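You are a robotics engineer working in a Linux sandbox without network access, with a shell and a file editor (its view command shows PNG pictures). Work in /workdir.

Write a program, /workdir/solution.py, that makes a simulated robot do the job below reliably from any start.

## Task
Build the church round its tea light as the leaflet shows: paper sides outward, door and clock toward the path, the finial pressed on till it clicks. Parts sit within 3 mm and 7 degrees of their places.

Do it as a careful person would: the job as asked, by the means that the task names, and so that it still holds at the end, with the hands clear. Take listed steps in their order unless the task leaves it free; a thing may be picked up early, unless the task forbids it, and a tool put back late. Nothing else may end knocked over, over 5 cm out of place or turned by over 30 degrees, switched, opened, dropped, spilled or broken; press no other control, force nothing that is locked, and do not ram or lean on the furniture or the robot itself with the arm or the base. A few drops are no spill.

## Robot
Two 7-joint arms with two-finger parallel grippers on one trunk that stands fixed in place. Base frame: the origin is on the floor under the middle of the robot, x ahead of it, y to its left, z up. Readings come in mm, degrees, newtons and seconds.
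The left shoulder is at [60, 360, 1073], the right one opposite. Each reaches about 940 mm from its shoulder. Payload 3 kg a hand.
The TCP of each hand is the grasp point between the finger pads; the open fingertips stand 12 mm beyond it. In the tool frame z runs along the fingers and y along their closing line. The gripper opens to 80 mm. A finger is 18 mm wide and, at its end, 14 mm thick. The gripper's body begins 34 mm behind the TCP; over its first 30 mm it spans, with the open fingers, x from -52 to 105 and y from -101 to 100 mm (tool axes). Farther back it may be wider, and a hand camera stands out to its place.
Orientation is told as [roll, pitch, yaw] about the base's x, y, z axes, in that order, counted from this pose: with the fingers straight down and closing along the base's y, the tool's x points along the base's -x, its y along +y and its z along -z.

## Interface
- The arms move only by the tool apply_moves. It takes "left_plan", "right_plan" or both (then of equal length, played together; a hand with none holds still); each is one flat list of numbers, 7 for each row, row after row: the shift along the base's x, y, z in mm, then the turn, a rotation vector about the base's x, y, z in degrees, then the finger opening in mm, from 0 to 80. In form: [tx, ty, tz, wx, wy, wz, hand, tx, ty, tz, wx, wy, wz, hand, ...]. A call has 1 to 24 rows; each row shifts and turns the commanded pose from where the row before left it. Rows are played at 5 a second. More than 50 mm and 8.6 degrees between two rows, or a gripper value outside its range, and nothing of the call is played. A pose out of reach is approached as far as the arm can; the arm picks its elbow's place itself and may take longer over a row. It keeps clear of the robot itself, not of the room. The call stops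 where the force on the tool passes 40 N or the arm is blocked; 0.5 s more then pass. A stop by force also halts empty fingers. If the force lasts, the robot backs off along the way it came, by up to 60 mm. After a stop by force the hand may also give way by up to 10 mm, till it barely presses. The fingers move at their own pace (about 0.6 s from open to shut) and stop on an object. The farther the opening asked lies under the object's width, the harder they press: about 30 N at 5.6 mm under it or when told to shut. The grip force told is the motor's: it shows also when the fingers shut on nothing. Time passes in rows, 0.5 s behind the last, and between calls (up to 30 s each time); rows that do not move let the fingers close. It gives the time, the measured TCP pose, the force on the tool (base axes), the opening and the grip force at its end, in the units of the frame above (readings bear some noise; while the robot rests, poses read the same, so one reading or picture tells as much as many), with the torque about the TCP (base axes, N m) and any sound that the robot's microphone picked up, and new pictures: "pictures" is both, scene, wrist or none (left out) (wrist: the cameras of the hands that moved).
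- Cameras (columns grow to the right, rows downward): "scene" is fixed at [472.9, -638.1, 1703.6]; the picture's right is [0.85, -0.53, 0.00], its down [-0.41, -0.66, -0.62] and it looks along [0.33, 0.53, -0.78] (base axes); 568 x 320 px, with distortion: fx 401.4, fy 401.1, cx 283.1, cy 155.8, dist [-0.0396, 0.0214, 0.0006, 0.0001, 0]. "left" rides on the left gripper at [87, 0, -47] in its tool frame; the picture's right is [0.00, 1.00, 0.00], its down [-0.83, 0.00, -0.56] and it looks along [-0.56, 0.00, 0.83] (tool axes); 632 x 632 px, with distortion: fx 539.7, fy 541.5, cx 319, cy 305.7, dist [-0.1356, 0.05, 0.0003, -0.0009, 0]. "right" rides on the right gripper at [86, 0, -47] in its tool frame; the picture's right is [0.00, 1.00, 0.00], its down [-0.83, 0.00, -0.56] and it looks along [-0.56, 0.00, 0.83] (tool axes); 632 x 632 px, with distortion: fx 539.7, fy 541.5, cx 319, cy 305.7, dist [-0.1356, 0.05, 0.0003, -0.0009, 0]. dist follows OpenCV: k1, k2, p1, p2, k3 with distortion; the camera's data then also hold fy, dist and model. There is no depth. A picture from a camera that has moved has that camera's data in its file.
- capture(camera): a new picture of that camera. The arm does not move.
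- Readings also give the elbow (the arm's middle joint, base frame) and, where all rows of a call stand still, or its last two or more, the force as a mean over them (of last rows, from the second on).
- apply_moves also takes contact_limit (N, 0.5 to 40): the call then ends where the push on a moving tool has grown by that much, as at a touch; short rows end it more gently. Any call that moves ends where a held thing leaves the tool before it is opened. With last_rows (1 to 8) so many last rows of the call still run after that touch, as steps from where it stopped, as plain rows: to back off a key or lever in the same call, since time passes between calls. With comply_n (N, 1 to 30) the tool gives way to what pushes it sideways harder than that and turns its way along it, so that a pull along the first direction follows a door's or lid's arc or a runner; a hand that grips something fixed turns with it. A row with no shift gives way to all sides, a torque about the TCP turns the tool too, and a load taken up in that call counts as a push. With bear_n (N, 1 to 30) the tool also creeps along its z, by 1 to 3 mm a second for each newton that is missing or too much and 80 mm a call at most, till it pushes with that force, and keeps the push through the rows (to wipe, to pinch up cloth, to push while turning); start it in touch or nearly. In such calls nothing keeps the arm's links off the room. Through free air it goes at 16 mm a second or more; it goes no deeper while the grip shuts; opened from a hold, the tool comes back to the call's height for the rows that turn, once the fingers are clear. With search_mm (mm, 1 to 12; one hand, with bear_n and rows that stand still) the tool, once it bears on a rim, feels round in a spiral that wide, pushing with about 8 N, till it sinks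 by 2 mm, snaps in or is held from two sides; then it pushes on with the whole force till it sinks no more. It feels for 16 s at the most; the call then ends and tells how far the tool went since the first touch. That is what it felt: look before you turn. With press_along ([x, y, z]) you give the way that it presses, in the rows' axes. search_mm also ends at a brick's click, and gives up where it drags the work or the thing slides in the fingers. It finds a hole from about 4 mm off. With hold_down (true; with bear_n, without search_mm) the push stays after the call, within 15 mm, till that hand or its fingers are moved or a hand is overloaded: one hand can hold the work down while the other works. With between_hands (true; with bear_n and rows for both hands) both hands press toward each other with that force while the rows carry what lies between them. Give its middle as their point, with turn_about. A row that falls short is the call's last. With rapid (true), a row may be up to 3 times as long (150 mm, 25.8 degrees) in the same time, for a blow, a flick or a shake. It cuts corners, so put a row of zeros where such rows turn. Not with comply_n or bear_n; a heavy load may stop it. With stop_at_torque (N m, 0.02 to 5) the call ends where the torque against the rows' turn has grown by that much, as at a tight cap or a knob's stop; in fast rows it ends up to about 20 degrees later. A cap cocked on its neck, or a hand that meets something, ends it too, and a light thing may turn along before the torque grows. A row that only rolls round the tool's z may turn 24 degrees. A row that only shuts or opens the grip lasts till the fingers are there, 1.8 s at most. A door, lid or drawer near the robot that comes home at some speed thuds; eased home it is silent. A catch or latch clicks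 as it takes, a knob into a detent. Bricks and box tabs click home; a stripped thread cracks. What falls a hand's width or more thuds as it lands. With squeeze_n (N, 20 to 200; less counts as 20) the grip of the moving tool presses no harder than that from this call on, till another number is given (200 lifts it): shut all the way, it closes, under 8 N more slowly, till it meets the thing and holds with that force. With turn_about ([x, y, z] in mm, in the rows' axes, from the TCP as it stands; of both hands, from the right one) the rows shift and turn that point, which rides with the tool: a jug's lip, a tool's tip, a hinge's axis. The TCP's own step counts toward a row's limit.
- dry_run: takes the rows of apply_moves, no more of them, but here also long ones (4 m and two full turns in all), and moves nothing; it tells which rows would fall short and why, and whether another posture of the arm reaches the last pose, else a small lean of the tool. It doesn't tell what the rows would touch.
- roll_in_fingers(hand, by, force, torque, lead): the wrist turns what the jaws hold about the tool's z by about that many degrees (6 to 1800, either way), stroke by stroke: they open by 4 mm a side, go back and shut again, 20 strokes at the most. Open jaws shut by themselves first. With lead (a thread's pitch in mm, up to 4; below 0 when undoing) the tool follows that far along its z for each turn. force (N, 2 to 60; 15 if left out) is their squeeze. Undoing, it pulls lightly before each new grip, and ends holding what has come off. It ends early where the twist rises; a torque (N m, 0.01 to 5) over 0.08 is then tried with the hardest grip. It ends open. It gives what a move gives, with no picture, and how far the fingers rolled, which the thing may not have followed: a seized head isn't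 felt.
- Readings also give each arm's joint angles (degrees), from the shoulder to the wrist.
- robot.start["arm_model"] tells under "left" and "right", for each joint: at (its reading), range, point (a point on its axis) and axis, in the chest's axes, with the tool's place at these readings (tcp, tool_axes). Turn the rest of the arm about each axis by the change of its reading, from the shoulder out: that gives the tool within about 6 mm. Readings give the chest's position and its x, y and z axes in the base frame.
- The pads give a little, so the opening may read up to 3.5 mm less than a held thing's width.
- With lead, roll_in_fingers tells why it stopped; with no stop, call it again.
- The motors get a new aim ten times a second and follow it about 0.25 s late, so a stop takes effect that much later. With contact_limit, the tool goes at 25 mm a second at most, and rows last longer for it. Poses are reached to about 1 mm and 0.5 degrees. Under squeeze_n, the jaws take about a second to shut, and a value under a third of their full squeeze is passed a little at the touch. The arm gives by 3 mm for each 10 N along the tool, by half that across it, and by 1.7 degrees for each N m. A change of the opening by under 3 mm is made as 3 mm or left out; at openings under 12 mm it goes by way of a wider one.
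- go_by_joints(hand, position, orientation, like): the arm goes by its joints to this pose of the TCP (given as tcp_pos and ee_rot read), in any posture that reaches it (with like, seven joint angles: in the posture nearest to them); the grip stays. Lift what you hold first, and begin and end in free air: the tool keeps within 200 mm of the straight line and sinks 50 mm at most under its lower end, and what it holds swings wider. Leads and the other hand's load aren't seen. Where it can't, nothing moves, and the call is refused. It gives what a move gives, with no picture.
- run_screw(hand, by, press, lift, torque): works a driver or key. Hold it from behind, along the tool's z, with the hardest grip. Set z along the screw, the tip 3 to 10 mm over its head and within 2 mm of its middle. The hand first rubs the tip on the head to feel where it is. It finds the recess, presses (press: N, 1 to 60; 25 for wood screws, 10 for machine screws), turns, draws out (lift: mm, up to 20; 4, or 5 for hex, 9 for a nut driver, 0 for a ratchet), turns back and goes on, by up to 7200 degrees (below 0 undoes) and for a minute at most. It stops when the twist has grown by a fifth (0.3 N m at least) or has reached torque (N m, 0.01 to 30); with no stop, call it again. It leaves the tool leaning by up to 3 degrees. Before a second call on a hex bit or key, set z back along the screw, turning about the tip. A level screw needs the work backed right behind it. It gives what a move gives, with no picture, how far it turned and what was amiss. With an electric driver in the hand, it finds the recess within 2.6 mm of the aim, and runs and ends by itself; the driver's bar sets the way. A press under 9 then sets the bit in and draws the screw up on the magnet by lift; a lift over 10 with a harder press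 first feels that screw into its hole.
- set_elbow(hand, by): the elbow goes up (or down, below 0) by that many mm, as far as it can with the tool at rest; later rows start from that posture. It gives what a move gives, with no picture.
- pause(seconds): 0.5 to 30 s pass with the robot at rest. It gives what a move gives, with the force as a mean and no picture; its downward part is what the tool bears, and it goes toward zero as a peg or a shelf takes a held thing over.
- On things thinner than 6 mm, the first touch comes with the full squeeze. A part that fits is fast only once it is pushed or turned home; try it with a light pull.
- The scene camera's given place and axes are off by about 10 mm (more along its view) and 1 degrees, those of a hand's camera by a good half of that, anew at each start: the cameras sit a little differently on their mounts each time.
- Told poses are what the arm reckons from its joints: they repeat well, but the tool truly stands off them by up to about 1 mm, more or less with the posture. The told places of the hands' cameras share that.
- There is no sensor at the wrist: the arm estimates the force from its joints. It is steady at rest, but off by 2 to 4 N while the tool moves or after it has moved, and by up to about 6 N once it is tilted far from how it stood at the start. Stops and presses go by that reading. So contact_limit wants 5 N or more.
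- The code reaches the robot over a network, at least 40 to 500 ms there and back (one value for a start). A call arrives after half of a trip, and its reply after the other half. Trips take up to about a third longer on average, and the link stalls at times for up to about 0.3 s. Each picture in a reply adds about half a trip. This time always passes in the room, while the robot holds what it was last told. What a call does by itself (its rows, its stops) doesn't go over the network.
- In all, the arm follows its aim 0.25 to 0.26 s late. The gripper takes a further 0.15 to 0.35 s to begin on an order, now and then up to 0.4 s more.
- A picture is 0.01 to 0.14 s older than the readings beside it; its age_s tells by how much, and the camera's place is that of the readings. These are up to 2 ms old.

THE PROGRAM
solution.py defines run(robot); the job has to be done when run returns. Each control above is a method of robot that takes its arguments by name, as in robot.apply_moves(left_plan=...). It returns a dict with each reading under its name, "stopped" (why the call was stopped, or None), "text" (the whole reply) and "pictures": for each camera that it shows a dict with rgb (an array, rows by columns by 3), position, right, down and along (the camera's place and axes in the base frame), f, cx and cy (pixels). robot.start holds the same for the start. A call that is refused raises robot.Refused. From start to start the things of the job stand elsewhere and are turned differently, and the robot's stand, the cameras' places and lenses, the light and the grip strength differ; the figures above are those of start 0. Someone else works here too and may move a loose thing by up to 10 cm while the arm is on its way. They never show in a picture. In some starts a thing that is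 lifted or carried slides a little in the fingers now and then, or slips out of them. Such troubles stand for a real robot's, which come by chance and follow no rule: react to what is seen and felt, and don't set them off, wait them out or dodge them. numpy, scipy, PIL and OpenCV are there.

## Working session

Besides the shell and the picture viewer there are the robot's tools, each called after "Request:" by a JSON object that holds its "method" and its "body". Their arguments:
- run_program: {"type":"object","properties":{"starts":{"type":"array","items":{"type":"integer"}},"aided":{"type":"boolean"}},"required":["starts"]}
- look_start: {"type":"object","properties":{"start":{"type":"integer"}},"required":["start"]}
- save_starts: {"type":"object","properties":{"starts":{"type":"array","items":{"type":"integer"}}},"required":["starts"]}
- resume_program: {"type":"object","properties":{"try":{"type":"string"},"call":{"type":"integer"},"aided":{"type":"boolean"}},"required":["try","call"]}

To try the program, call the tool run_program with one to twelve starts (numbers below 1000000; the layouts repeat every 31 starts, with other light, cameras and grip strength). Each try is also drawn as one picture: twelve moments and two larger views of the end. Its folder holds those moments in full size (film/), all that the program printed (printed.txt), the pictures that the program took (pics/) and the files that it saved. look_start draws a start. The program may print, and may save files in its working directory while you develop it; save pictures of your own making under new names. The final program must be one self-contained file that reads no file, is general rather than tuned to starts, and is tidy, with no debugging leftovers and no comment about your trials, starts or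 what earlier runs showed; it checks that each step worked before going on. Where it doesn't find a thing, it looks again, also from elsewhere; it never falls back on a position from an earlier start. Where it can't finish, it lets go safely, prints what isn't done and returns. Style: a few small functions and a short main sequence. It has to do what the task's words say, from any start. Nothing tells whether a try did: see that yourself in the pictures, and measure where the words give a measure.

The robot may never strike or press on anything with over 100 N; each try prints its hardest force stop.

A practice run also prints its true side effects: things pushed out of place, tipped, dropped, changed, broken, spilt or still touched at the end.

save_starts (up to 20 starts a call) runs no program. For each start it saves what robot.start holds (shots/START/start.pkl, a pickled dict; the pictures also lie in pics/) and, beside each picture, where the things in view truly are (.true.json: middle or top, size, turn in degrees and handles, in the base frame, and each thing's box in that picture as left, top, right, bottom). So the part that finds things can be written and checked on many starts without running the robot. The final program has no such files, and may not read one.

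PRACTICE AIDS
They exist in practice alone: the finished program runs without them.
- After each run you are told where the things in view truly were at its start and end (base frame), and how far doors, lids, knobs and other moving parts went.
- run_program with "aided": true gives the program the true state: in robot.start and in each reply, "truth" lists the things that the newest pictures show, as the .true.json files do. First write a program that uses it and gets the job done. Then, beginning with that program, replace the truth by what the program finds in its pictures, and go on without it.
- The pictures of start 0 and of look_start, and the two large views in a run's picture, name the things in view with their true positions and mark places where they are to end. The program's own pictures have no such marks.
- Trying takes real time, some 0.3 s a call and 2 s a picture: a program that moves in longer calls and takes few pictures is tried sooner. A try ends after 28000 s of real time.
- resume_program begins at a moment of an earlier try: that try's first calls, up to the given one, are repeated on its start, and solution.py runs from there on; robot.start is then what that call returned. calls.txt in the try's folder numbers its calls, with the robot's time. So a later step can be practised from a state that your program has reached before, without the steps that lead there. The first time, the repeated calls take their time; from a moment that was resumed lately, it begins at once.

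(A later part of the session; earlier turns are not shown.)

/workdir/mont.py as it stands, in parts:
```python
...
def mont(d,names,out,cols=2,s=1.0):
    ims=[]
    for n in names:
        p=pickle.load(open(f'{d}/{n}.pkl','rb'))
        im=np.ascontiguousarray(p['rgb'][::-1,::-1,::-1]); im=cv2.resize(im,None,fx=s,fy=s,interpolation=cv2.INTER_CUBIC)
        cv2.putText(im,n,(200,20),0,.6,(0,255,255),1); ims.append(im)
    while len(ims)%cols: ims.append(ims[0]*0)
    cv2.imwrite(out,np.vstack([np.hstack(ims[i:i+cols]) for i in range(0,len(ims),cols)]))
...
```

View /workdir/my/a.png

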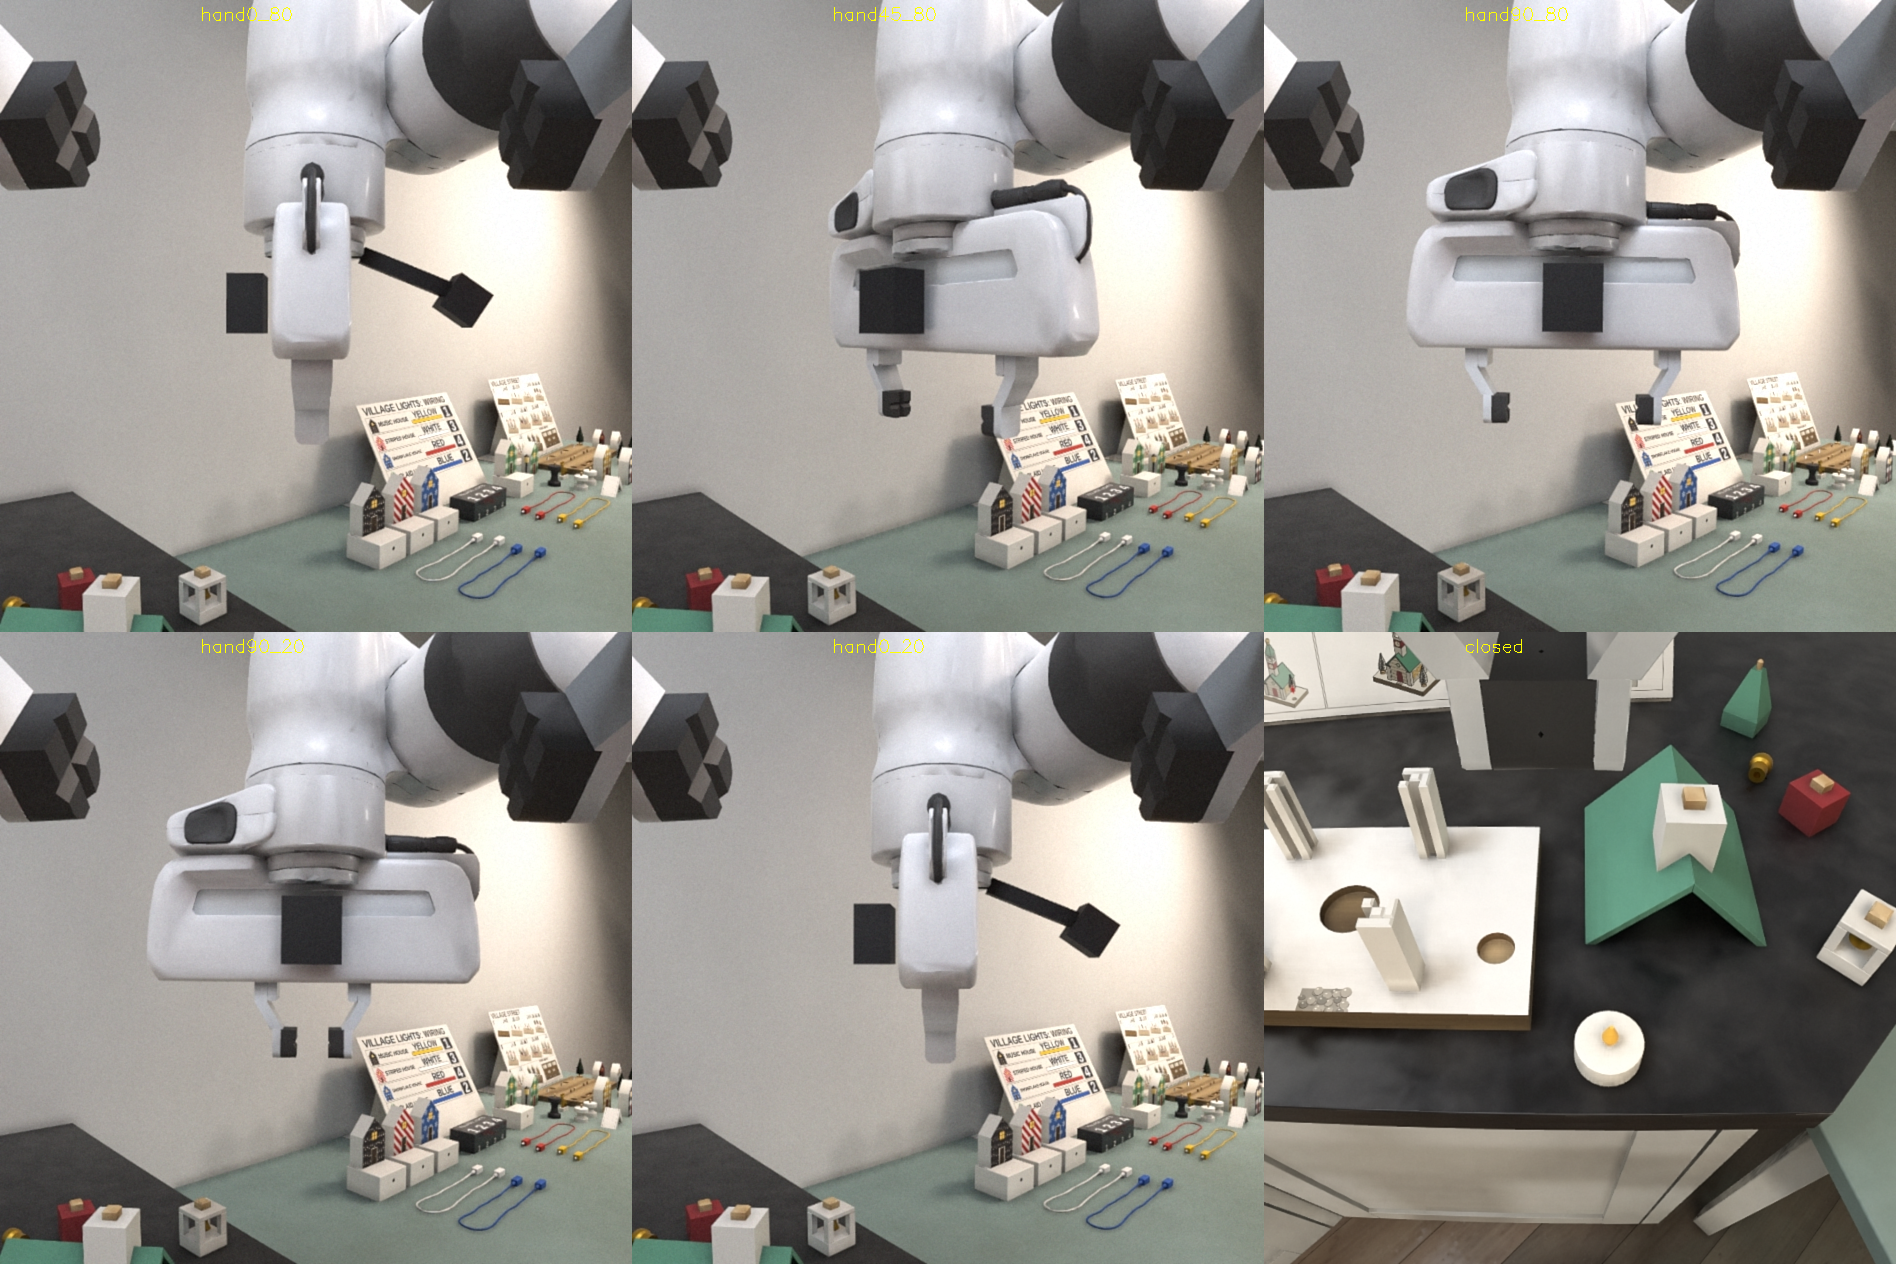

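```bash
cd /workdir; mkdir -p src; cat > src/p1_geom.py <<'E'
import cv2
import numpy as np
from scipy.ndimage import gaussian_filter1d
from scipy.optimize import least_squares
from scipy.spatial import ConvexHull
from scipy.spatial.transform import Rotation

# ---------------------------------------------------------------- poses (4 x 4, mm)


def pose(at=(0, 0, 0), roll=0, pitch=0, yaw=0):
    T = np.eye(4)
    T[:3, :3] = Rotation.from_euler("xyz", [roll, pitch, yaw], degrees=True).as_matrix()
    T[:3, 3] = at
    return T


def inv(T):
    return np.linalg.inv(T)


def carry(T, points):
    return np.asarray(points, float) @ T[:3, :3].T + T[:3, 3]


def twist(step):
    """The pose of a shift (mm) and a rotation vector (degrees)."""
    T = pose(step[:3])
    T[:3, :3] = Rotation.from_rotvec(step[3:], degrees=True).as_matrix()
    return T


def untwist(T):
    return np.r_[T[:3, 3], Rotation.from_matrix(T[:3, :3]).as_rotvec(degrees=True)]


def gap(A, B):
    """Distance and angle between two poses."""
    step = untwist(inv(A) @ B)
    return np.linalg.norm(step[:3]), np.linalg.norm(step[3:])


def heading(T):
    return np.degrees(np.arctan2(T[1, 0], T[0, 0]))


def lean(T):
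    return np.degrees(np.arccos(np.clip(T[2, 2], -1, 1)))


def unit(v):
    return v / np.maximum(np.linalg.norm(v, axis=-1, keepdims=True), 1e-9)


# ---------------------------------------------------------------- shapes


class Solid:
    """A convex solid: its planes, and its edges with the normals of the faces that meet there."""

    def __init__(self, points, paint=None):
        hull = ConvexHull(np.asarray(points, float))
        self.paint = paint
        self.corners = hull.points[hull.vertices]
        self.triangles = hull.points[hull.simplices]
        self.normals = hull.equations[:, :3]
        self.planes = np.unique(hull.equations.round(5) + 0.0, axis=0)
        self.middle = (self.corners.min(0) + self.corners.max(0)) / 2
        self.radius = np.linalg.norm(self.corners - self.middle, axis=1).max()
        self.edges = [(*hull.points[np.delete(hull.simplices[i], k)], self.normals[i], self.normals[j])
                      for i, row in enumerate(hull.neighbors) for k, j in enumerate(row)
                      if i < j and self.normals[i] @ self.normals[j] < 0.99999]

    def distance(self, points):
        return (points @ self.planes[:, :3].T + self.planes[:, 3]).max(1)

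    def hides(self, eye, points, margin=-0.15):
        """Which sight lines from the eye to the points pass through the solid."""
        rays = points - eye
        near = np.linalg.norm(np.cross(unit(rays), self.middle - eye), axis=1) < self.radius + abs(margin) * 2
        start = self.planes[:, :3] @ eye + self.planes[:, 3] - margin
        rate = rays[near] @ self.planes[:, :3].T
        cross = -start / np.where(abs(rate) < 1e-9, 1e-9, rate)
        enter = np.where(rate < -1e-9, cross, 0).max(1, initial=0)
        leave = np.where(rate > -1e-9, cross, 1).min(1, initial=1)
        near[near] = enter < leave
        return near


class Shape:
    """Solids and flat outlines, with points spread along all their edges."""

    def __init__(self, solids, outlines=(), step=2.0):
        self.solids = solids
        self.corners = np.vstack([s.corners for s in solids])
        self.middle = (self.corners.min(0) + self.corners.max(0)) / 2
        edges = [e for s in solids for e in s.edges]
        edges += [(a, b, n, n) for line, n in outlines for a, b in zip(line, np.roll(line, -1, 0))]
        rows = []
        for a, b, left, right in edges:
            count = max(1, int(np.linalg.norm(b - a) / step))
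            rows += [(a + (b - a) * (i + 0.5) / count, unit(b - a), left, right) for i in range(count)]
        self.points, self.along, self.left, self.right = np.array(rows, float).transpose(1, 0, 2)
        bend = (self.left * self.right).sum(1)
        self.sharp = (bend < 0.85) | (bend > 0.99999)

    def hides(self, eye, points, margin=-0.15):
        return np.any([s.hides(eye, points, margin) for s in self.solids], axis=0)

    def distance(self, points):
        return np.min([s.distance(points) for s in self.solids], axis=0)

    def showing(self, eye):
        """Indices of the edge points that an eye, given in the shape's frame, can see."""
        sight = unit(eye - self.points)
        left, right = (self.left * sight).sum(1), (self.right * sight).sum(1)
        outline = left * right < 0
        index = np.flatnonzero(outline | (self.sharp & (np.minimum(left, right) > 0.08)))
        return index[~self.hides(eye, self.points[index])]


def square(x, y, z, at=(0, 0)):
    return [(at[0] + i * x, at[1] + j * y, z) for i, j in ((-1, -1), (1, -1), (1, 1), (-1, 1))]


def circle(radius, z, at=(0, 0), count=24):
    angles = np.arange(count) * 2 * np.pi / count
    return [(at[0] + radius * np.cos(a), at[1] + radius * np.sin(a), z) for a in angles]


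def box(x, y, z, paint=None):
    return Solid([(i, j, k) for i in x for j in y for k in z], paint)


def turned(profile, paint=None):
    return Solid([p for radius, z in profile for p in circle(radius, z)], paint)


def slab(outline, y, paint=None):
    return Solid([(x, j, z) for x, z in outline for j in y], paint)
E
cat > src/p3_view.py <<'E'
# ---------------------------------------------------------------- pictures and edge fitting


class View:
    """One picture. Its camera stands at told @ mount, where mount is the camera's measured error."""

    def __init__(self, picture, mount=None):
        self.told = pose(picture["position"])
        axes = np.column_stack([picture[k] for k in ("right", "down", "along")])
        self.told[:3, :3] = Rotation.from_matrix(axes).as_matrix()
        self.mount = np.eye(4) if mount is None else mount
        self.focal = np.array([picture["f"], picture.get("fy", picture["f"])], float)
        self.centre = np.array([picture["cx"], picture["cy"]], float)
        self.dist = np.array(picture.get("dist", np.zeros(5)), float)
        self.rgb = np.asarray(picture["rgb"], np.uint8)
        self.size = np.array(self.rgb.shape[1::-1])
        self.blinds = []

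    @property
    def camera(self):
        return self.told @ self.mount

    def lens(self, points):
        x, y = (points[:, :2] / np.maximum(points[:, 2:], 1)).T.clip(-1.3, 1.3)
        k1, k2, p1, p2, k3 = self.dist
        r = x * x + y * y
        scale = 1 + r * (k1 + r * (k2 + r * k3))
        bent = [x * scale + 2 * p1 * x * y + p2 * (r + 2 * x * x), y * scale + p1 * (r + 2 * y * y) + 2 * p2 * x * y]
        return np.column_stack(bent) * self.focal + self.centre

    def project(self, points):
        return self.lens(carry(inv(self.camera), points))

    def inside(self, pixels, border=3):
        return ((pixels >= border) & (pixels <= self.size - 1 - border)).all(1)

    def rays(self, pixels):
        plain = (np.asarray(pixels, float).reshape(-1, 1, 2) - self.centre) / self.focal
        plain = cv2.undistortPoints(plain, np.eye(3), self.dist)[:, 0]
        return np.column_stack([plain, np.ones(len(plain))]) @ self.camera[:3, :3].T

    def ground(self, pixels, z):
        """Where the sight lines of pixels meet the level z."""
        eye, rays = self.camera[:3, 3], self.rays(pixels)
        return eye + rays * ((z - eye[2]) / np.minimum(rays[:, 2:], -1e-3))

    def free(self, points, others=()):
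        """Which points lie in the picture with neither the hand nor one of the other things before them."""
        clear = self.inside(self.project(points))
        for shape, T in [(s, self.told @ H) for s, H in self.blinds] + list(others):
            back = inv(T)
            clear[clear] = ~shape.hides(carry(back, self.camera[:3, 3]), carry(back, points[clear]),
                                        getattr(shape, "margin", -0.15))
        return clear

    def edges(self, shape, T, others=()):
        """The visible edge points of a shape: index, pixel and the edge's normal in the picture."""
        index = shape.showing(carry(inv(T), self.camera[:3, 3]))
        index = index[self.free(carry(T, shape.points[index]), others)]
        pixels = self.project(carry(T, shape.points[index]))
        along = self.project(carry(T, shape.points[index] + 0.2 * shape.along[index])) - pixels
        return index, pixels, unit(along)[:, ::-1] * [1, -1]

    def steps(self, pixels, normals, reach):
        """The three strongest colour steps across each edge point: offsets in pixels, and strengths."""
        offsets = np.arange(-reach - 2.5, reach + 2.6, 0.5)
        image, profile = self.rgb.astype(np.float32), 0
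        for side in (-1.2, 0, 1.2):
            middle = pixels + side * normals[:, ::-1] * [1, -1]
            where = (middle[:, None] + offsets[:, None] * normals[:, None]).astype(np.float32)
            profile = profile + cv2.remap(image, where, None, cv2.INTER_LINEAR, borderMode=cv2.BORDER_REPLICATE) / 3
        slope = np.linalg.norm(gaussian_filter1d(profile, 1.3, axis=1, order=1), axis=2) * 2
        before, here, after = slope[:, 3:-5], slope[:, 4:-4], slope[:, 5:-3]
        peaks = np.where((here > before) & (here >= after), here, 0)
        where = offsets[4:-4] + 0.25 * (before - after) / np.minimum(before - 2 * here + after, -1e-6)
        best = np.argsort(-peaks, axis=1)[:, :3]
        return np.take_along_axis(where, best, 1), np.take_along_axis(peaks, best, 1)


def match_edges(view, shape, T, reach, others=()):
    """Per visible edge point: how its pixel moves with the shape's twist, the miss in pixels, a weight."""
    index, pixels, normals = view.edges(shape, T, others)
    if len(index) < 4:
        return np.zeros((0, 6)), np.zeros(0), np.zeros(0)
    offsets, strengths = view.steps(pixels, normals, reach)
    trust = np.clip((strengths - 2.5) / 10, 0, 1) * (strengths / (strengths[:, :1] + 1e-6)) ** 0.5
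    weights = trust / (1 + (offsets / (0.4 * reach)) ** 2) ** 2
    best = weights.argmax(1)[:, None]
    moves = [view.project(carry(T @ twist(0.05 * axis), shape.points[index])) - pixels for axis in np.eye(6)]
    slopes = np.column_stack([(move * normals).sum(1) / 0.05 for move in moves])
    return slopes, np.take_along_axis(offsets, best, 1)[:, 0], np.take_along_axis(weights, best, 1)[:, 0]


def fit(views, shape, T, slack, reaches=(8, 5, 3, 2, 2), others=(), prior=None):
    """Slide a shape's edges onto the pictures. Slack is how far it may stray, per axis of its own twist.
    Gives the pose and the share of the visible edge that was found there."""
    prior = T if prior is None else prior
    stiffness = 1 / np.square(np.array(slack, float))
    for reach in reaches:
        slopes, misses, weights = (np.concatenate(part) for part in
                                   zip(*[match_edges(v, shape, T, reach, others) for v in views]))
        if len(misses) < 8:
            return T, 0.0
        strayed, step, robust = untwist(inv(prior) @ T), np.zeros(6), weights
        for _ in range(4):
            weighted = slopes.T * robust
            step = np.linalg.solve(weighted @ slopes + np.diag(stiffness), weighted @ misses - stiffness * strayed)
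            robust = weights / (1 + ((misses - slopes @ step) / (0.3 * reach)) ** 2)
        T = T @ twist(step)
    return T, float(np.mean((weights > 0.03) & (abs(misses - slopes @ step) < 1.0)))
E
cat > dev.py <<'E'
import pickle,glob,json,sys
import numpy as np, cv2
for f in sorted(glob.glob('/workdir/src/p[1-4]_*.py')): exec(open(f).read(),globals())
np.set_printoptions(precision=2,suppress=True,linewidth=160)
def load(d,n,mount=None):
    p=pickle.load(open(f'{d}/{n}.pkl','rb')); v=View(p,mount); v.name=n
    v.tool=np.eye(4); v.tool[:3,:3]=p['R']; v.tool[:3,3]=p['tcp']; return v
def draw(v,items,zoom=1,crop=None,half=None,dots=True):
    im=cv2.resize(np.ascontiguousarray(v.rgb[:,:,::-1]),None,fx=zoom,fy=zoom,interpolation=cv2.INTER_CUBIC)
    for sh,T in items:
        _,px,_=v.edges(sh,T,[o for o in items if o[0] is not sh or o[1] is not T])
        for p in px:
            if dots: cv2.circle(im,tuple(np.round(((p+.5)*zoom-.5)*16).astype(int)),12 if zoom>1.5 else 8,(255,0,255),-1,cv2.LINE_AA,4)
    if crop is not None:
        c=v.project(np.array([crop],float))[0]*zoom
        im=cv2.getRectSubPix(im,(2*half,2*half),(round(c[0])+.5,round(c[1])+.5))
    return np.ascontiguousarray(im[::-1,::-1])
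def sheet(ims,out,cols=3):
    ims=list(ims)
    while len(ims)%cols: ims.append(ims[0]*0)
    cv2.imwrite(out,np.vstack([np.hstack(ims[i:i+cols]) for i in range(0,len(ims),cols)]))
def tri(obs):
    A=np.zeros((3,3));b=np.zeros(3)
    for v,px in obs:
        d=unit(v.rays([px])[0]);M=np.eye(3)-np.outer(d,d);A+=M;b+=M@v.camera[:3,3]
    X=np.linalg.solve(A,b); return X,[np.linalg.norm(v.project(X[None])[0]-px).round(1) for v,px in obs]
def fitdims(views,make,dims,free,T,slack,reaches=(8,6,4,3,2,2,2),pervw=False,others=()):
    """joint fit of the pose (one per view if pervw) and the dimensions"""
    from scipy.spatial import cKDTree
    dims=dict(dims);Ts=[T.copy() for v in views] if not isinstance(T,list) else [t.copy() for t in T]
    nv=len(views) if pervw else 1
    for reach in reaches:
        sh=make(**dims); var=[make(**{**dims,k:dims[k]+.03}) for k in free]
        disp=[]
        for s2 in var:
            f=lambda s:np.c_[s.points,.5*abs(s.along),.3*(s.left+s.right)]
            j=cKDTree(f(s2)).query(f(sh))[1]; d=s2.points[j]-sh.points
            d-=sh.along*(d*sh.along).sum(1)[:,None]; d[np.linalg.norm(d,axis=1)>.2]=0; disp.append(d)
        J=[];r=[];w=[]
        for i,v in enumerate(views):
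            idx,px,n=v.edges(sh,Ts[i],others); s,m,ww=match_edges(v,sh,Ts[i],reach,others)
            if len(m)==0: continue
            A=np.zeros((len(m),6*nv+len(free))); k=i if pervw else 0; A[:,6*k:6*k+6]=s
            for j,d in enumerate(disp): A[:,6*nv+j]=((v.project(carry(Ts[i],sh.points[idx]+d[idx]))-px)*n).sum(1)/.03
            J.append(A);r.append(m);w.append(ww)
        J=np.vstack(J);r=np.concatenate(r);w=np.concatenate(w);rw=w
        st=np.r_[np.tile(1/np.square(np.array(slack,float)),nv),np.full(len(free),.3)]
        for _ in range(4):
            H=(J.T*rw)@J+np.diag(st);x=np.linalg.solve(H,(J.T*rw)@r);rw=w/(1+((r-J@x)/(.3*reach))**2)
        for i in range(len(views)): k=i if pervw else 0; Ts[i]=Ts[i]@twist(x[6*k:6*k+6])
        for j,k in enumerate(free): dims[k]+=x[6*nv+j]
    sd=np.sqrt(np.diag(np.linalg.inv(H)))[6*nv:]*.5
    e=r-J@x
    print(' '.join(f'{k}={dims[k]:.2f}({s:.2f})' for k,s in zip(free,sd)),'| rms',np.sqrt((rw*e*e).sum()/rw.sum()).round(2),'share',np.mean((w>.03)&(abs(e)<1)).round(2))
    return dims,(Ts if pervw else Ts[0])
E
cat > t1.py <<'E'
from dev import *
D='runs/005_start0'
V={n:load(D,n) for n in 'base_top base_0 base_1 base_2 post_a post_b'.split()}
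UP=np.array([0,0,1.])
def mk(w=120,d=75,h=22,r=20,cy=0,tr=11,tx=97,ty=-30):
    return Shape([box((-w,w),(-d,d),(0,h))],[(np.array(circle(r,h,(0,cy),40)),UP)]+[(np.array(circle(tr,h,(s*tx,ty))),UP) for s in(-1,1)],3)
T=pose((652,-32,910),yaw=-90)
sheet([draw(v,[(mk(),T)]) for v in V.values()],'my/a.png')
for v in V.values(): print(untwist(inv(v.tool)@v.told))
E
python3 t1.py
```

```text
[ 85.09  -0.08 -48.47 -26.74 -26.68  87.1 ]
[ 84.75   0.42 -47.86 -26.85 -26.73  87.04]
[ 84.99  -0.15 -47.39 -26.84 -26.69  87.04]
[ 84.83  -0.56 -47.3  -26.76 -26.78  87.15]
[ 85.23  -0.6  -47.88 -26.71 -26.71  87.05]
[ 85.82   0.08 -48.37 -26.91 -26.7   86.95]
```

View /workdir/my/a.png

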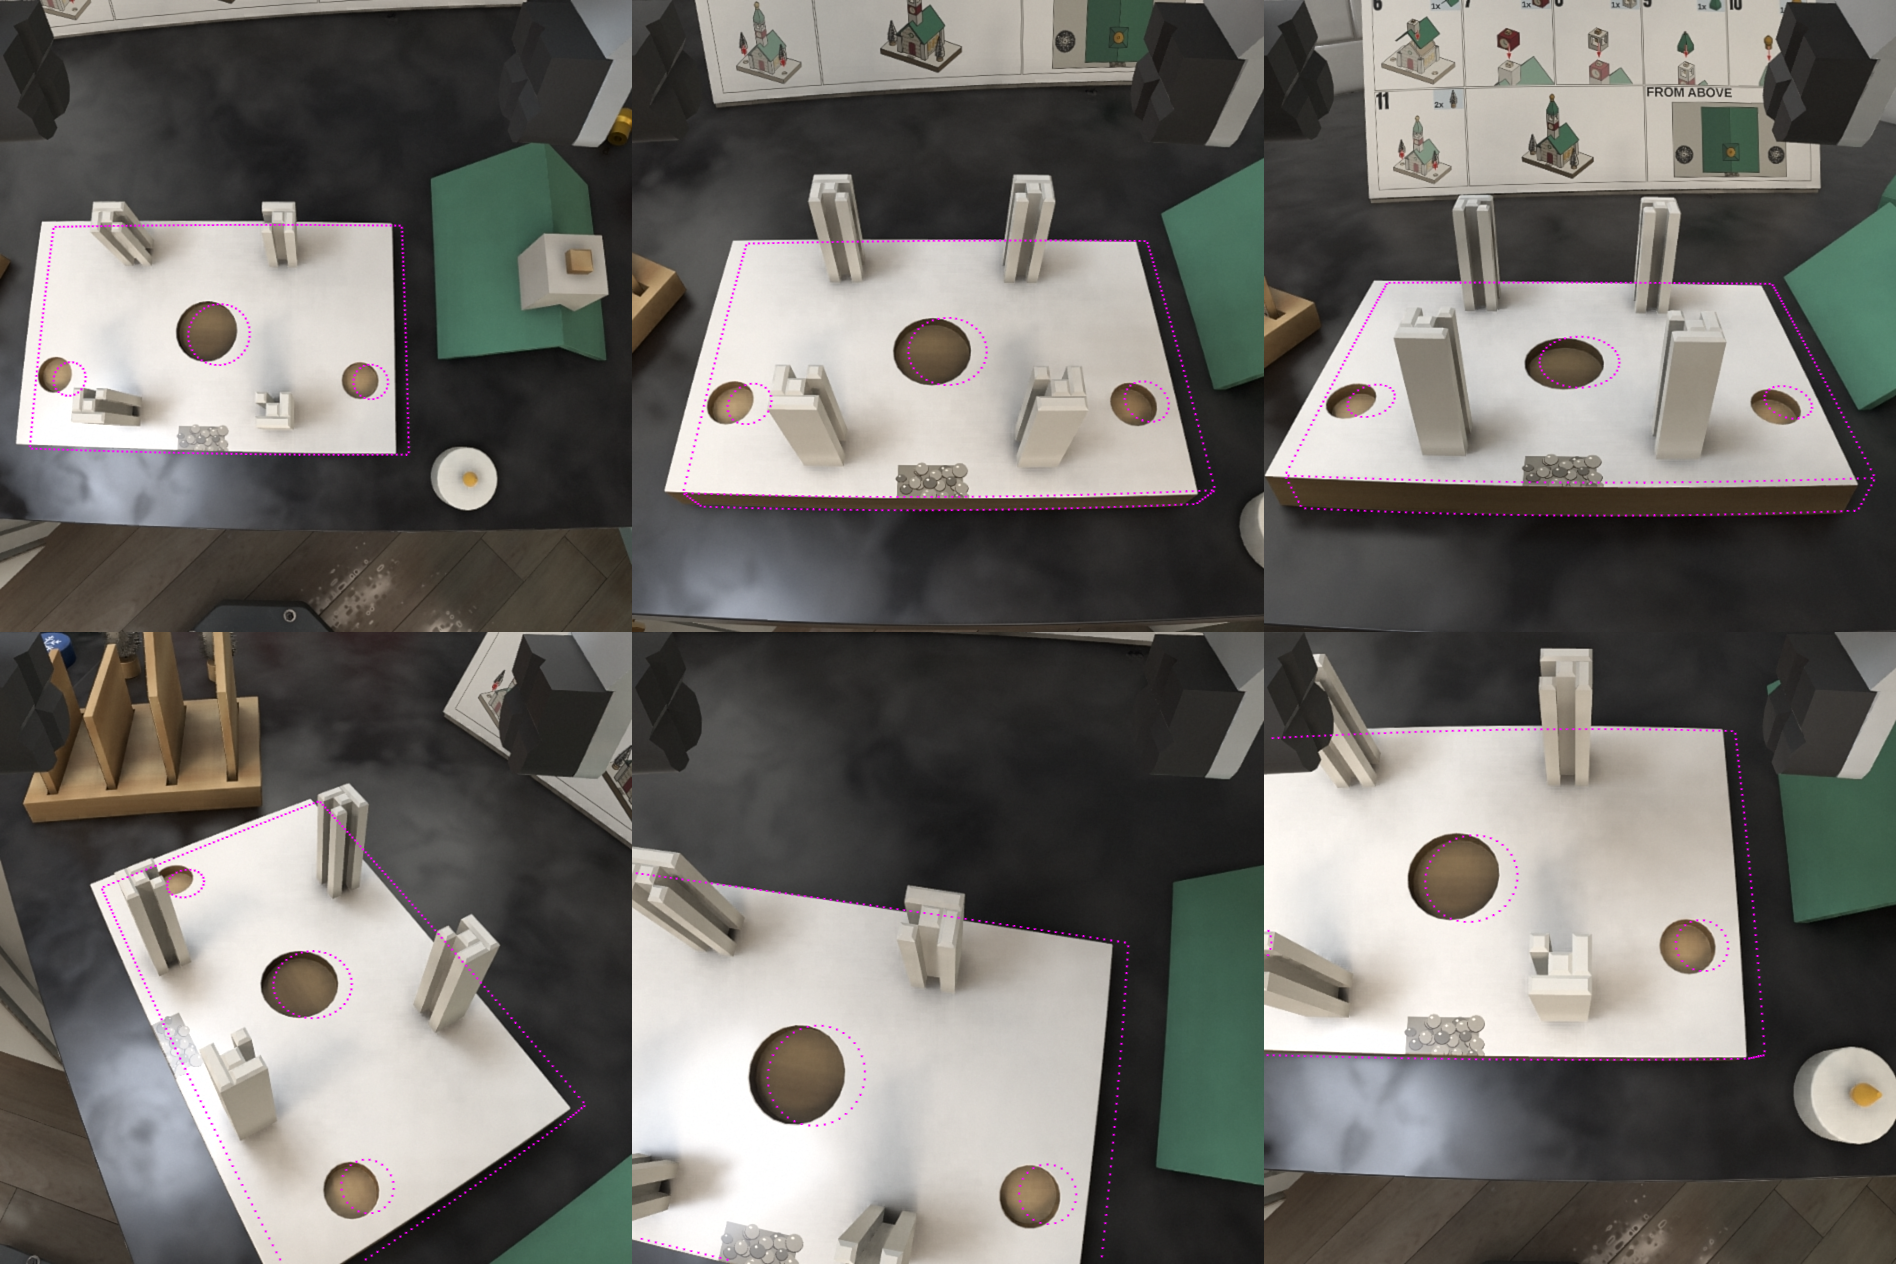

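```bash
cd /workdir; cat > t1.py <<'E'
from dev import *
D='runs/005_start0'
V=[load(D,n) for n in 'base_top base_0 base_1 base_2 post_a post_b'.split()]
UP=np.array([0,0,1.])
def mk(w=120,d=75,h=22,r=20,cy=0,tr=11,tx=99,ty=-30):
    return Shape([box((-w,w),(-d,d),(22-h,22))],[(np.array(circle(r,22,(0,cy),40)),UP)]+[(np.array(circle(tr,22,(s*tx,ty))),UP) for s in(-1,1)],3)
T=pose((652,-32,910),yaw=-90)
Ts=[fit([v],mk(),T,[9,9,5,1,1,1],(25,20,12,8,5,3,2))[0] for v in V]
dims,Ts=fitdims(V,mk,dict(w=120,d=75,h=22,r=20,cy=0,tr=11,tx=99,ty=-30),['d','h','r','cy','tr','tx','ty'],Ts,[9]*6,pervw=True)
def solve(V,Ts):
    def res(x):
        M=twist(x[:6]);B=T@twist(np.r_[x[6:9],0,0,x[9]])
        return np.concatenate([untwist(inv(B)@v.told@M@inv(v.camera)@t)*[1,1,1,5,5,5] for v,t in zip(V,Ts)])
    s=least_squares(res,np.zeros(10)); print(s.x);print(s.fun.reshape(-1,6)); return twist(s.x[:6])
M=solve(V,Ts)
pickle.dump((M,[inv(t)@v.camera for v,t in zip(V,Ts)]),open('my/mountR0.pkl','wb'))
# rectified views in the base's own frame
for v,t in zip(V,Ts): v.told=inv(t)@v.camera
ims=[]
for i,c in ((0,(48,-50,75)),(5,(48,-50,75)),(4,(48,50,75)),(3,(48,50,75)),(3,(48,-50,75)),(1,(-48,-50,75))):
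    ims.append(draw(V[i],[],5,c,300))
sheet(ims,'my/a.png')
E
python3 t1.py
```

```text
d=74.98(0.03) h=19.51(0.05) r=19.66(0.02) cy=-0.09(0.04) tr=11.53(0.02) tx=98.05(0.03) ty=-30.14(0.04) | rms 0.13 share 0.92
[-5.43  1.38  3.8   0.54 -0.2  -0.59 -0.99  0.26 -2.67  0.07]
[[ 0.08 -0.32  0.93 -0.23  0.11 -0.22]
 [-0.31 -0.14  0.3  -0.24  0.11 -0.07]
 [-0.06 -0.01  0.29 -0.01  0.09 -0.06]
 [ 0.03  0.09 -0.57  0.76  0.66  0.18]
 [ 0.04 -0.42  0.12 -0.6  -0.2   0.09]
 [ 0.22  0.79 -1.07  0.4   0.05  0.08]]
```

View /workdir/my/a.png

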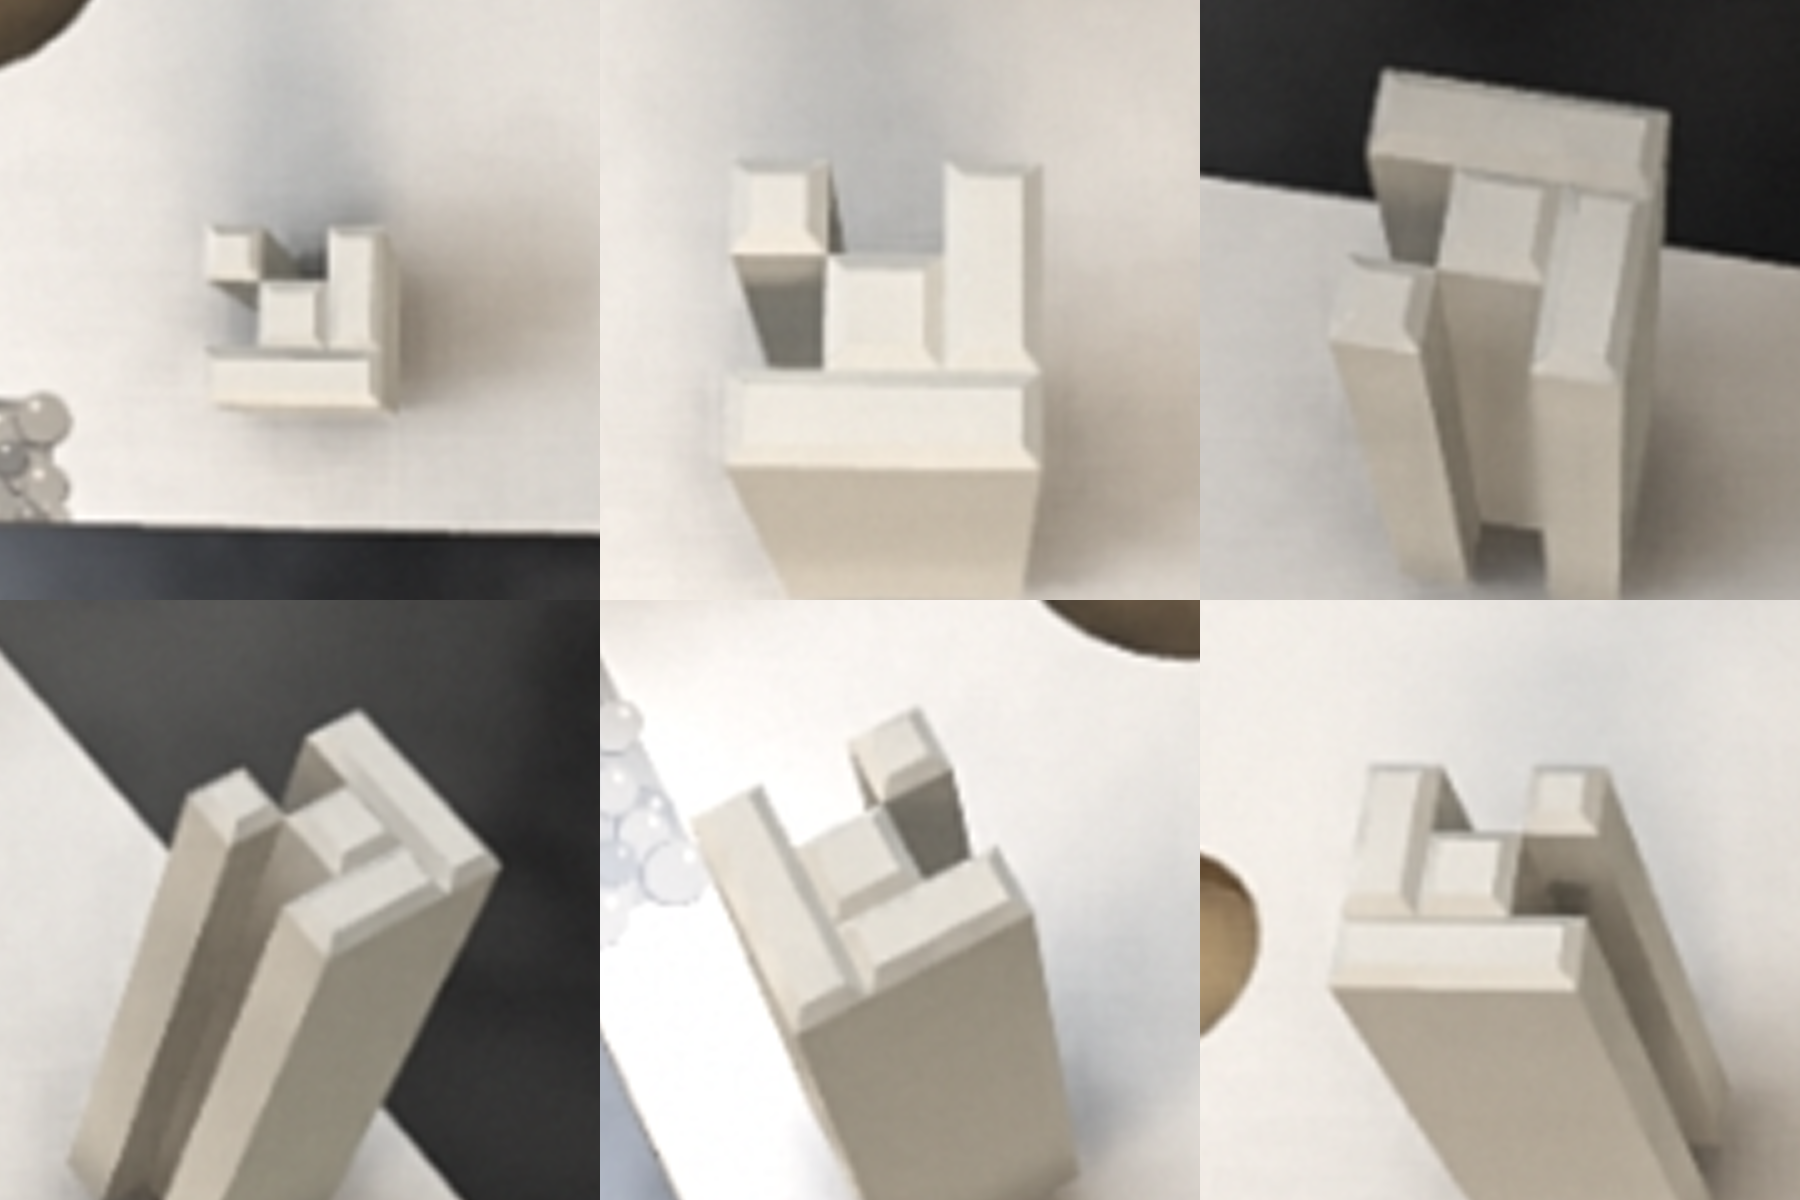

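```bash
cd /workdir; cat > t2.py <<'E'
from dev import *
D='runs/005_start0'
V=[load(D,n) for n in 'base_top base_0 base_1 base_2 post_a post_b'.split()]
UP=np.array([0,0,1.])
def bar(x,y,z0,z1,c,cz):
    x=sorted(x);y=sorted(y)
    return Solid([(i,j,k) for i in x for j in y for k in(z0,z1-cz)]+[(i,j,z1) for i in(x[0]+c,x[1]-c) for j in(y[0]+c,y[1]-c)])
def mk(d=75,h=20,r=19.7,tr=11.5,tx=98,ty=-30,gx=48,gy=52,g=3.6,t=6,c=1.2,cz=1.2,top=82):
    S=[box((-120,120),(-d,d),(20-h,20))]
    for i in(-1,1):
        for j in(-1,1):
            for xs,ys in(((-g,g),(-g,g)),((-g-t,-g),(-g-t,-g)),((g,g+t),(-g-t,g)),((-g-t,g+t),(g,g+t))):
                S.append(bar([i*(gx+a) for a in xs],[j*(gy+a) for a in ys],20,top,c,cz))
    return Shape(S,[(np.array(circle(r,20,(0,0),40)),UP)]+[(np.array(circle(tr,20,(s*tx,ty))),UP) for s in(-1,1)],3)
M,C=pickle.load(open('my/mountR0.pkl','rb'))
for v,c in zip(V,C): v.told=pose((0,0,-2))@c
dims=dict(d=75,h=20,r=19.7,tr=11.5,tx=98,ty=-30,gx=48,gy=52,g=3.6,t=6,c=1.2,cz=1.2,top=82)
dims,Ts=fitdims(V,mk,dims,['gx','gy','top'],np.eye(4),[.01]*6,(5,4,3,3),pervw=True)
dims,Ts=fitdims(V,mk,dims,list(dims),Ts,[1]*6,(3,2,2,2,1.5,1.5),pervw=True)
for v,t in zip(V,Ts): v.told=inv(t)@v.camera
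ims=[]
for i,c in ((5,(48,-50,75)),(4,(48,50,75)),(3,(48,50,75))):
    ims.append(draw(V[i],[(mk(**dims),np.eye(4))],5,c,250))
sheet(ims,'my/a.png')
W=[load(D,v.name) for v in V]
T=pose((652,-32,910),yaw=-90)
def res(x):
    M=twist(x[:6]);B=T@twist(np.r_[x[6:9],0,0,x[9]])
    return np.concatenate([untwist(inv(B)@w.told@M@inv(v.camera))*[1,1,1,5,5,5] for v,w in zip(V,W)])
s=least_squares(res,np.zeros(10)); print(s.x);print(s.fun.reshape(-1,6))
pickle.dump(twist(s.x[:6]),open('my/MR.pkl','wb'))
E
python3 t2.py
```

```text
gx=48.05(0.01) gy=52.12(0.01) top=82.12(0.02) | rms 0.4 share 0.63
d=74.93(0.02) h=19.52(0.05) r=19.66(0.02) tr=11.53(0.02) tx=98.02(0.03) ty=-30.09(0.03) gx=48.02(0.01) gy=52.02(0.01) g=3.35(0.01) t=5.69(0.01) c=1.20(0.02) cz=1.24(0.04) top=82.30(0.03) | rms 0.14 share 0.81
[-6.08  1.65  3.89  0.53 -0.12 -0.68 -0.73  0.5  -0.38  0.18]
[[-0.01 -0.33  0.73  0.15  0.41 -0.13]
 [-0.26 -0.08  0.15 -0.07  0.17 -0.02]
 [ 0.03 -0.03  0.24  0.06 -0.02 -0.  ]
 [ 0.07  0.11 -0.17  0.07  0.17 -0.17]
 [ 0.15 -0.37  0.03 -0.31  0.3   0.17]
 [ 0.02  0.69 -0.98  0.16 -0.9   0.15]]
```

View /workdir/my/a.png

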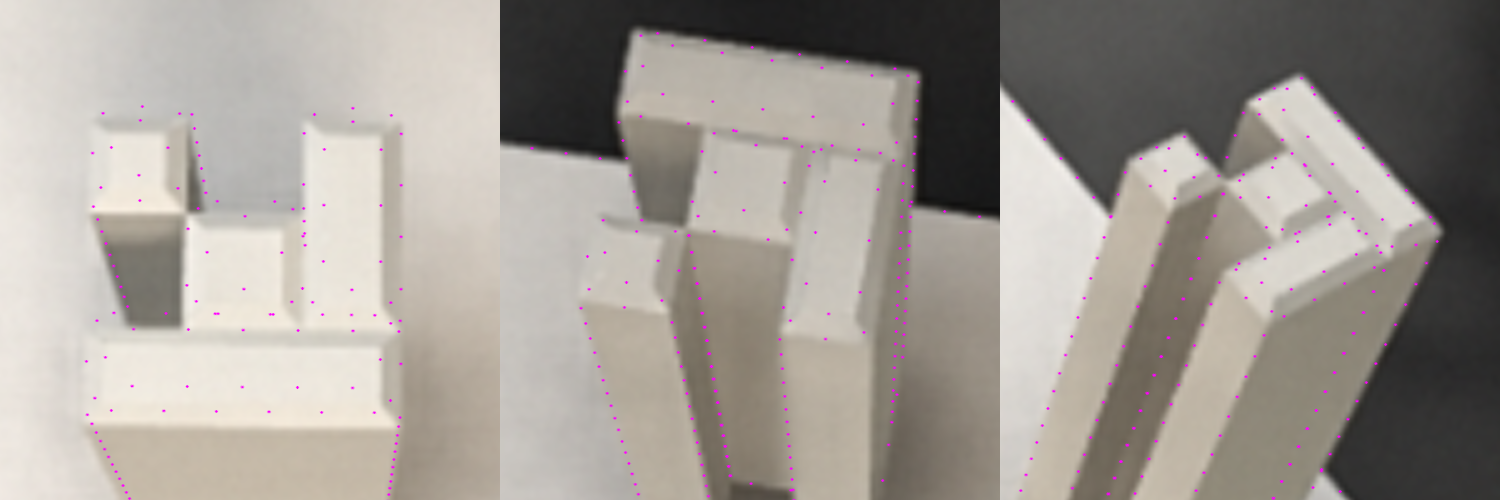

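```bash
cd /workdir; cat > t3.py <<'E'
exec(open('t2.py').read().split('M,C=')[0])
M=pickle.load(open('my/MR.pkl','rb'))
for v in V: v.mount=M
dims=dict(d=75,h=20,r=19.7,tr=11.5,tx=98,ty=-30,gx=48,gy=52,g=3.35,t=5.65,c=1.2,cz=1.2,top=82)
T=pose((652,-32,910),yaw=-90)@twist([-.73,.5,-.4,0,0,.18])
Ts=[]
for v in V:
    t,s=fit([v],mk(**dims),T,[3,3,3,1,1,1],(8,8,6,6,5,4,3,2,2));print(v.name,untwist(inv(T)@t),s);Ts.append(t)
dims,Ts=fitdims(V,mk,dims,list(dims),Ts,[1]*6,(3,2,2,2,1.5,1.5),pervw=True)
v=V[5]
sheet([draw(v,[(mk(**dims),Ts[5])],2)[:900]],'my/a.png',1)
E
python3 t3.py
```

```text
base_top [ 0.   -0.37  0.84 -0.04  0.06 -0.02] 0.8526405451448041
base_0 [-0.26 -0.06  0.28 -0.04  0.03 -0.01] 0.9022900763358779
base_1 [ 0.04 -0.12  0.4  -0.05 -0.01 -0.  ] 0.8898643256185156
base_2 [ 0.14  0.04  0.06 -0.04 -0.   -0.05] 0.8492063492063492
post_a [ 0.15 -0.45  0.25 -0.14  0.07  0.03] 0.8968944099378882
post_b [-0.33 -0.58  0.66 -0.05  0.12  0.01] 0.8246887966804979
d=74.96(0.02) h=19.50(0.05) r=19.66(0.02) tr=11.53(0.02) tx=98.02(0.03) ty=-30.10(0.03) gx=48.03(0.01) gy=52.03(0.01) g=3.35(0.01) t=5.69(0.01) c=1.21(0.01) cz=1.23(0.03) top=82.29(0.03) | rms 0.14 share 0.87
```

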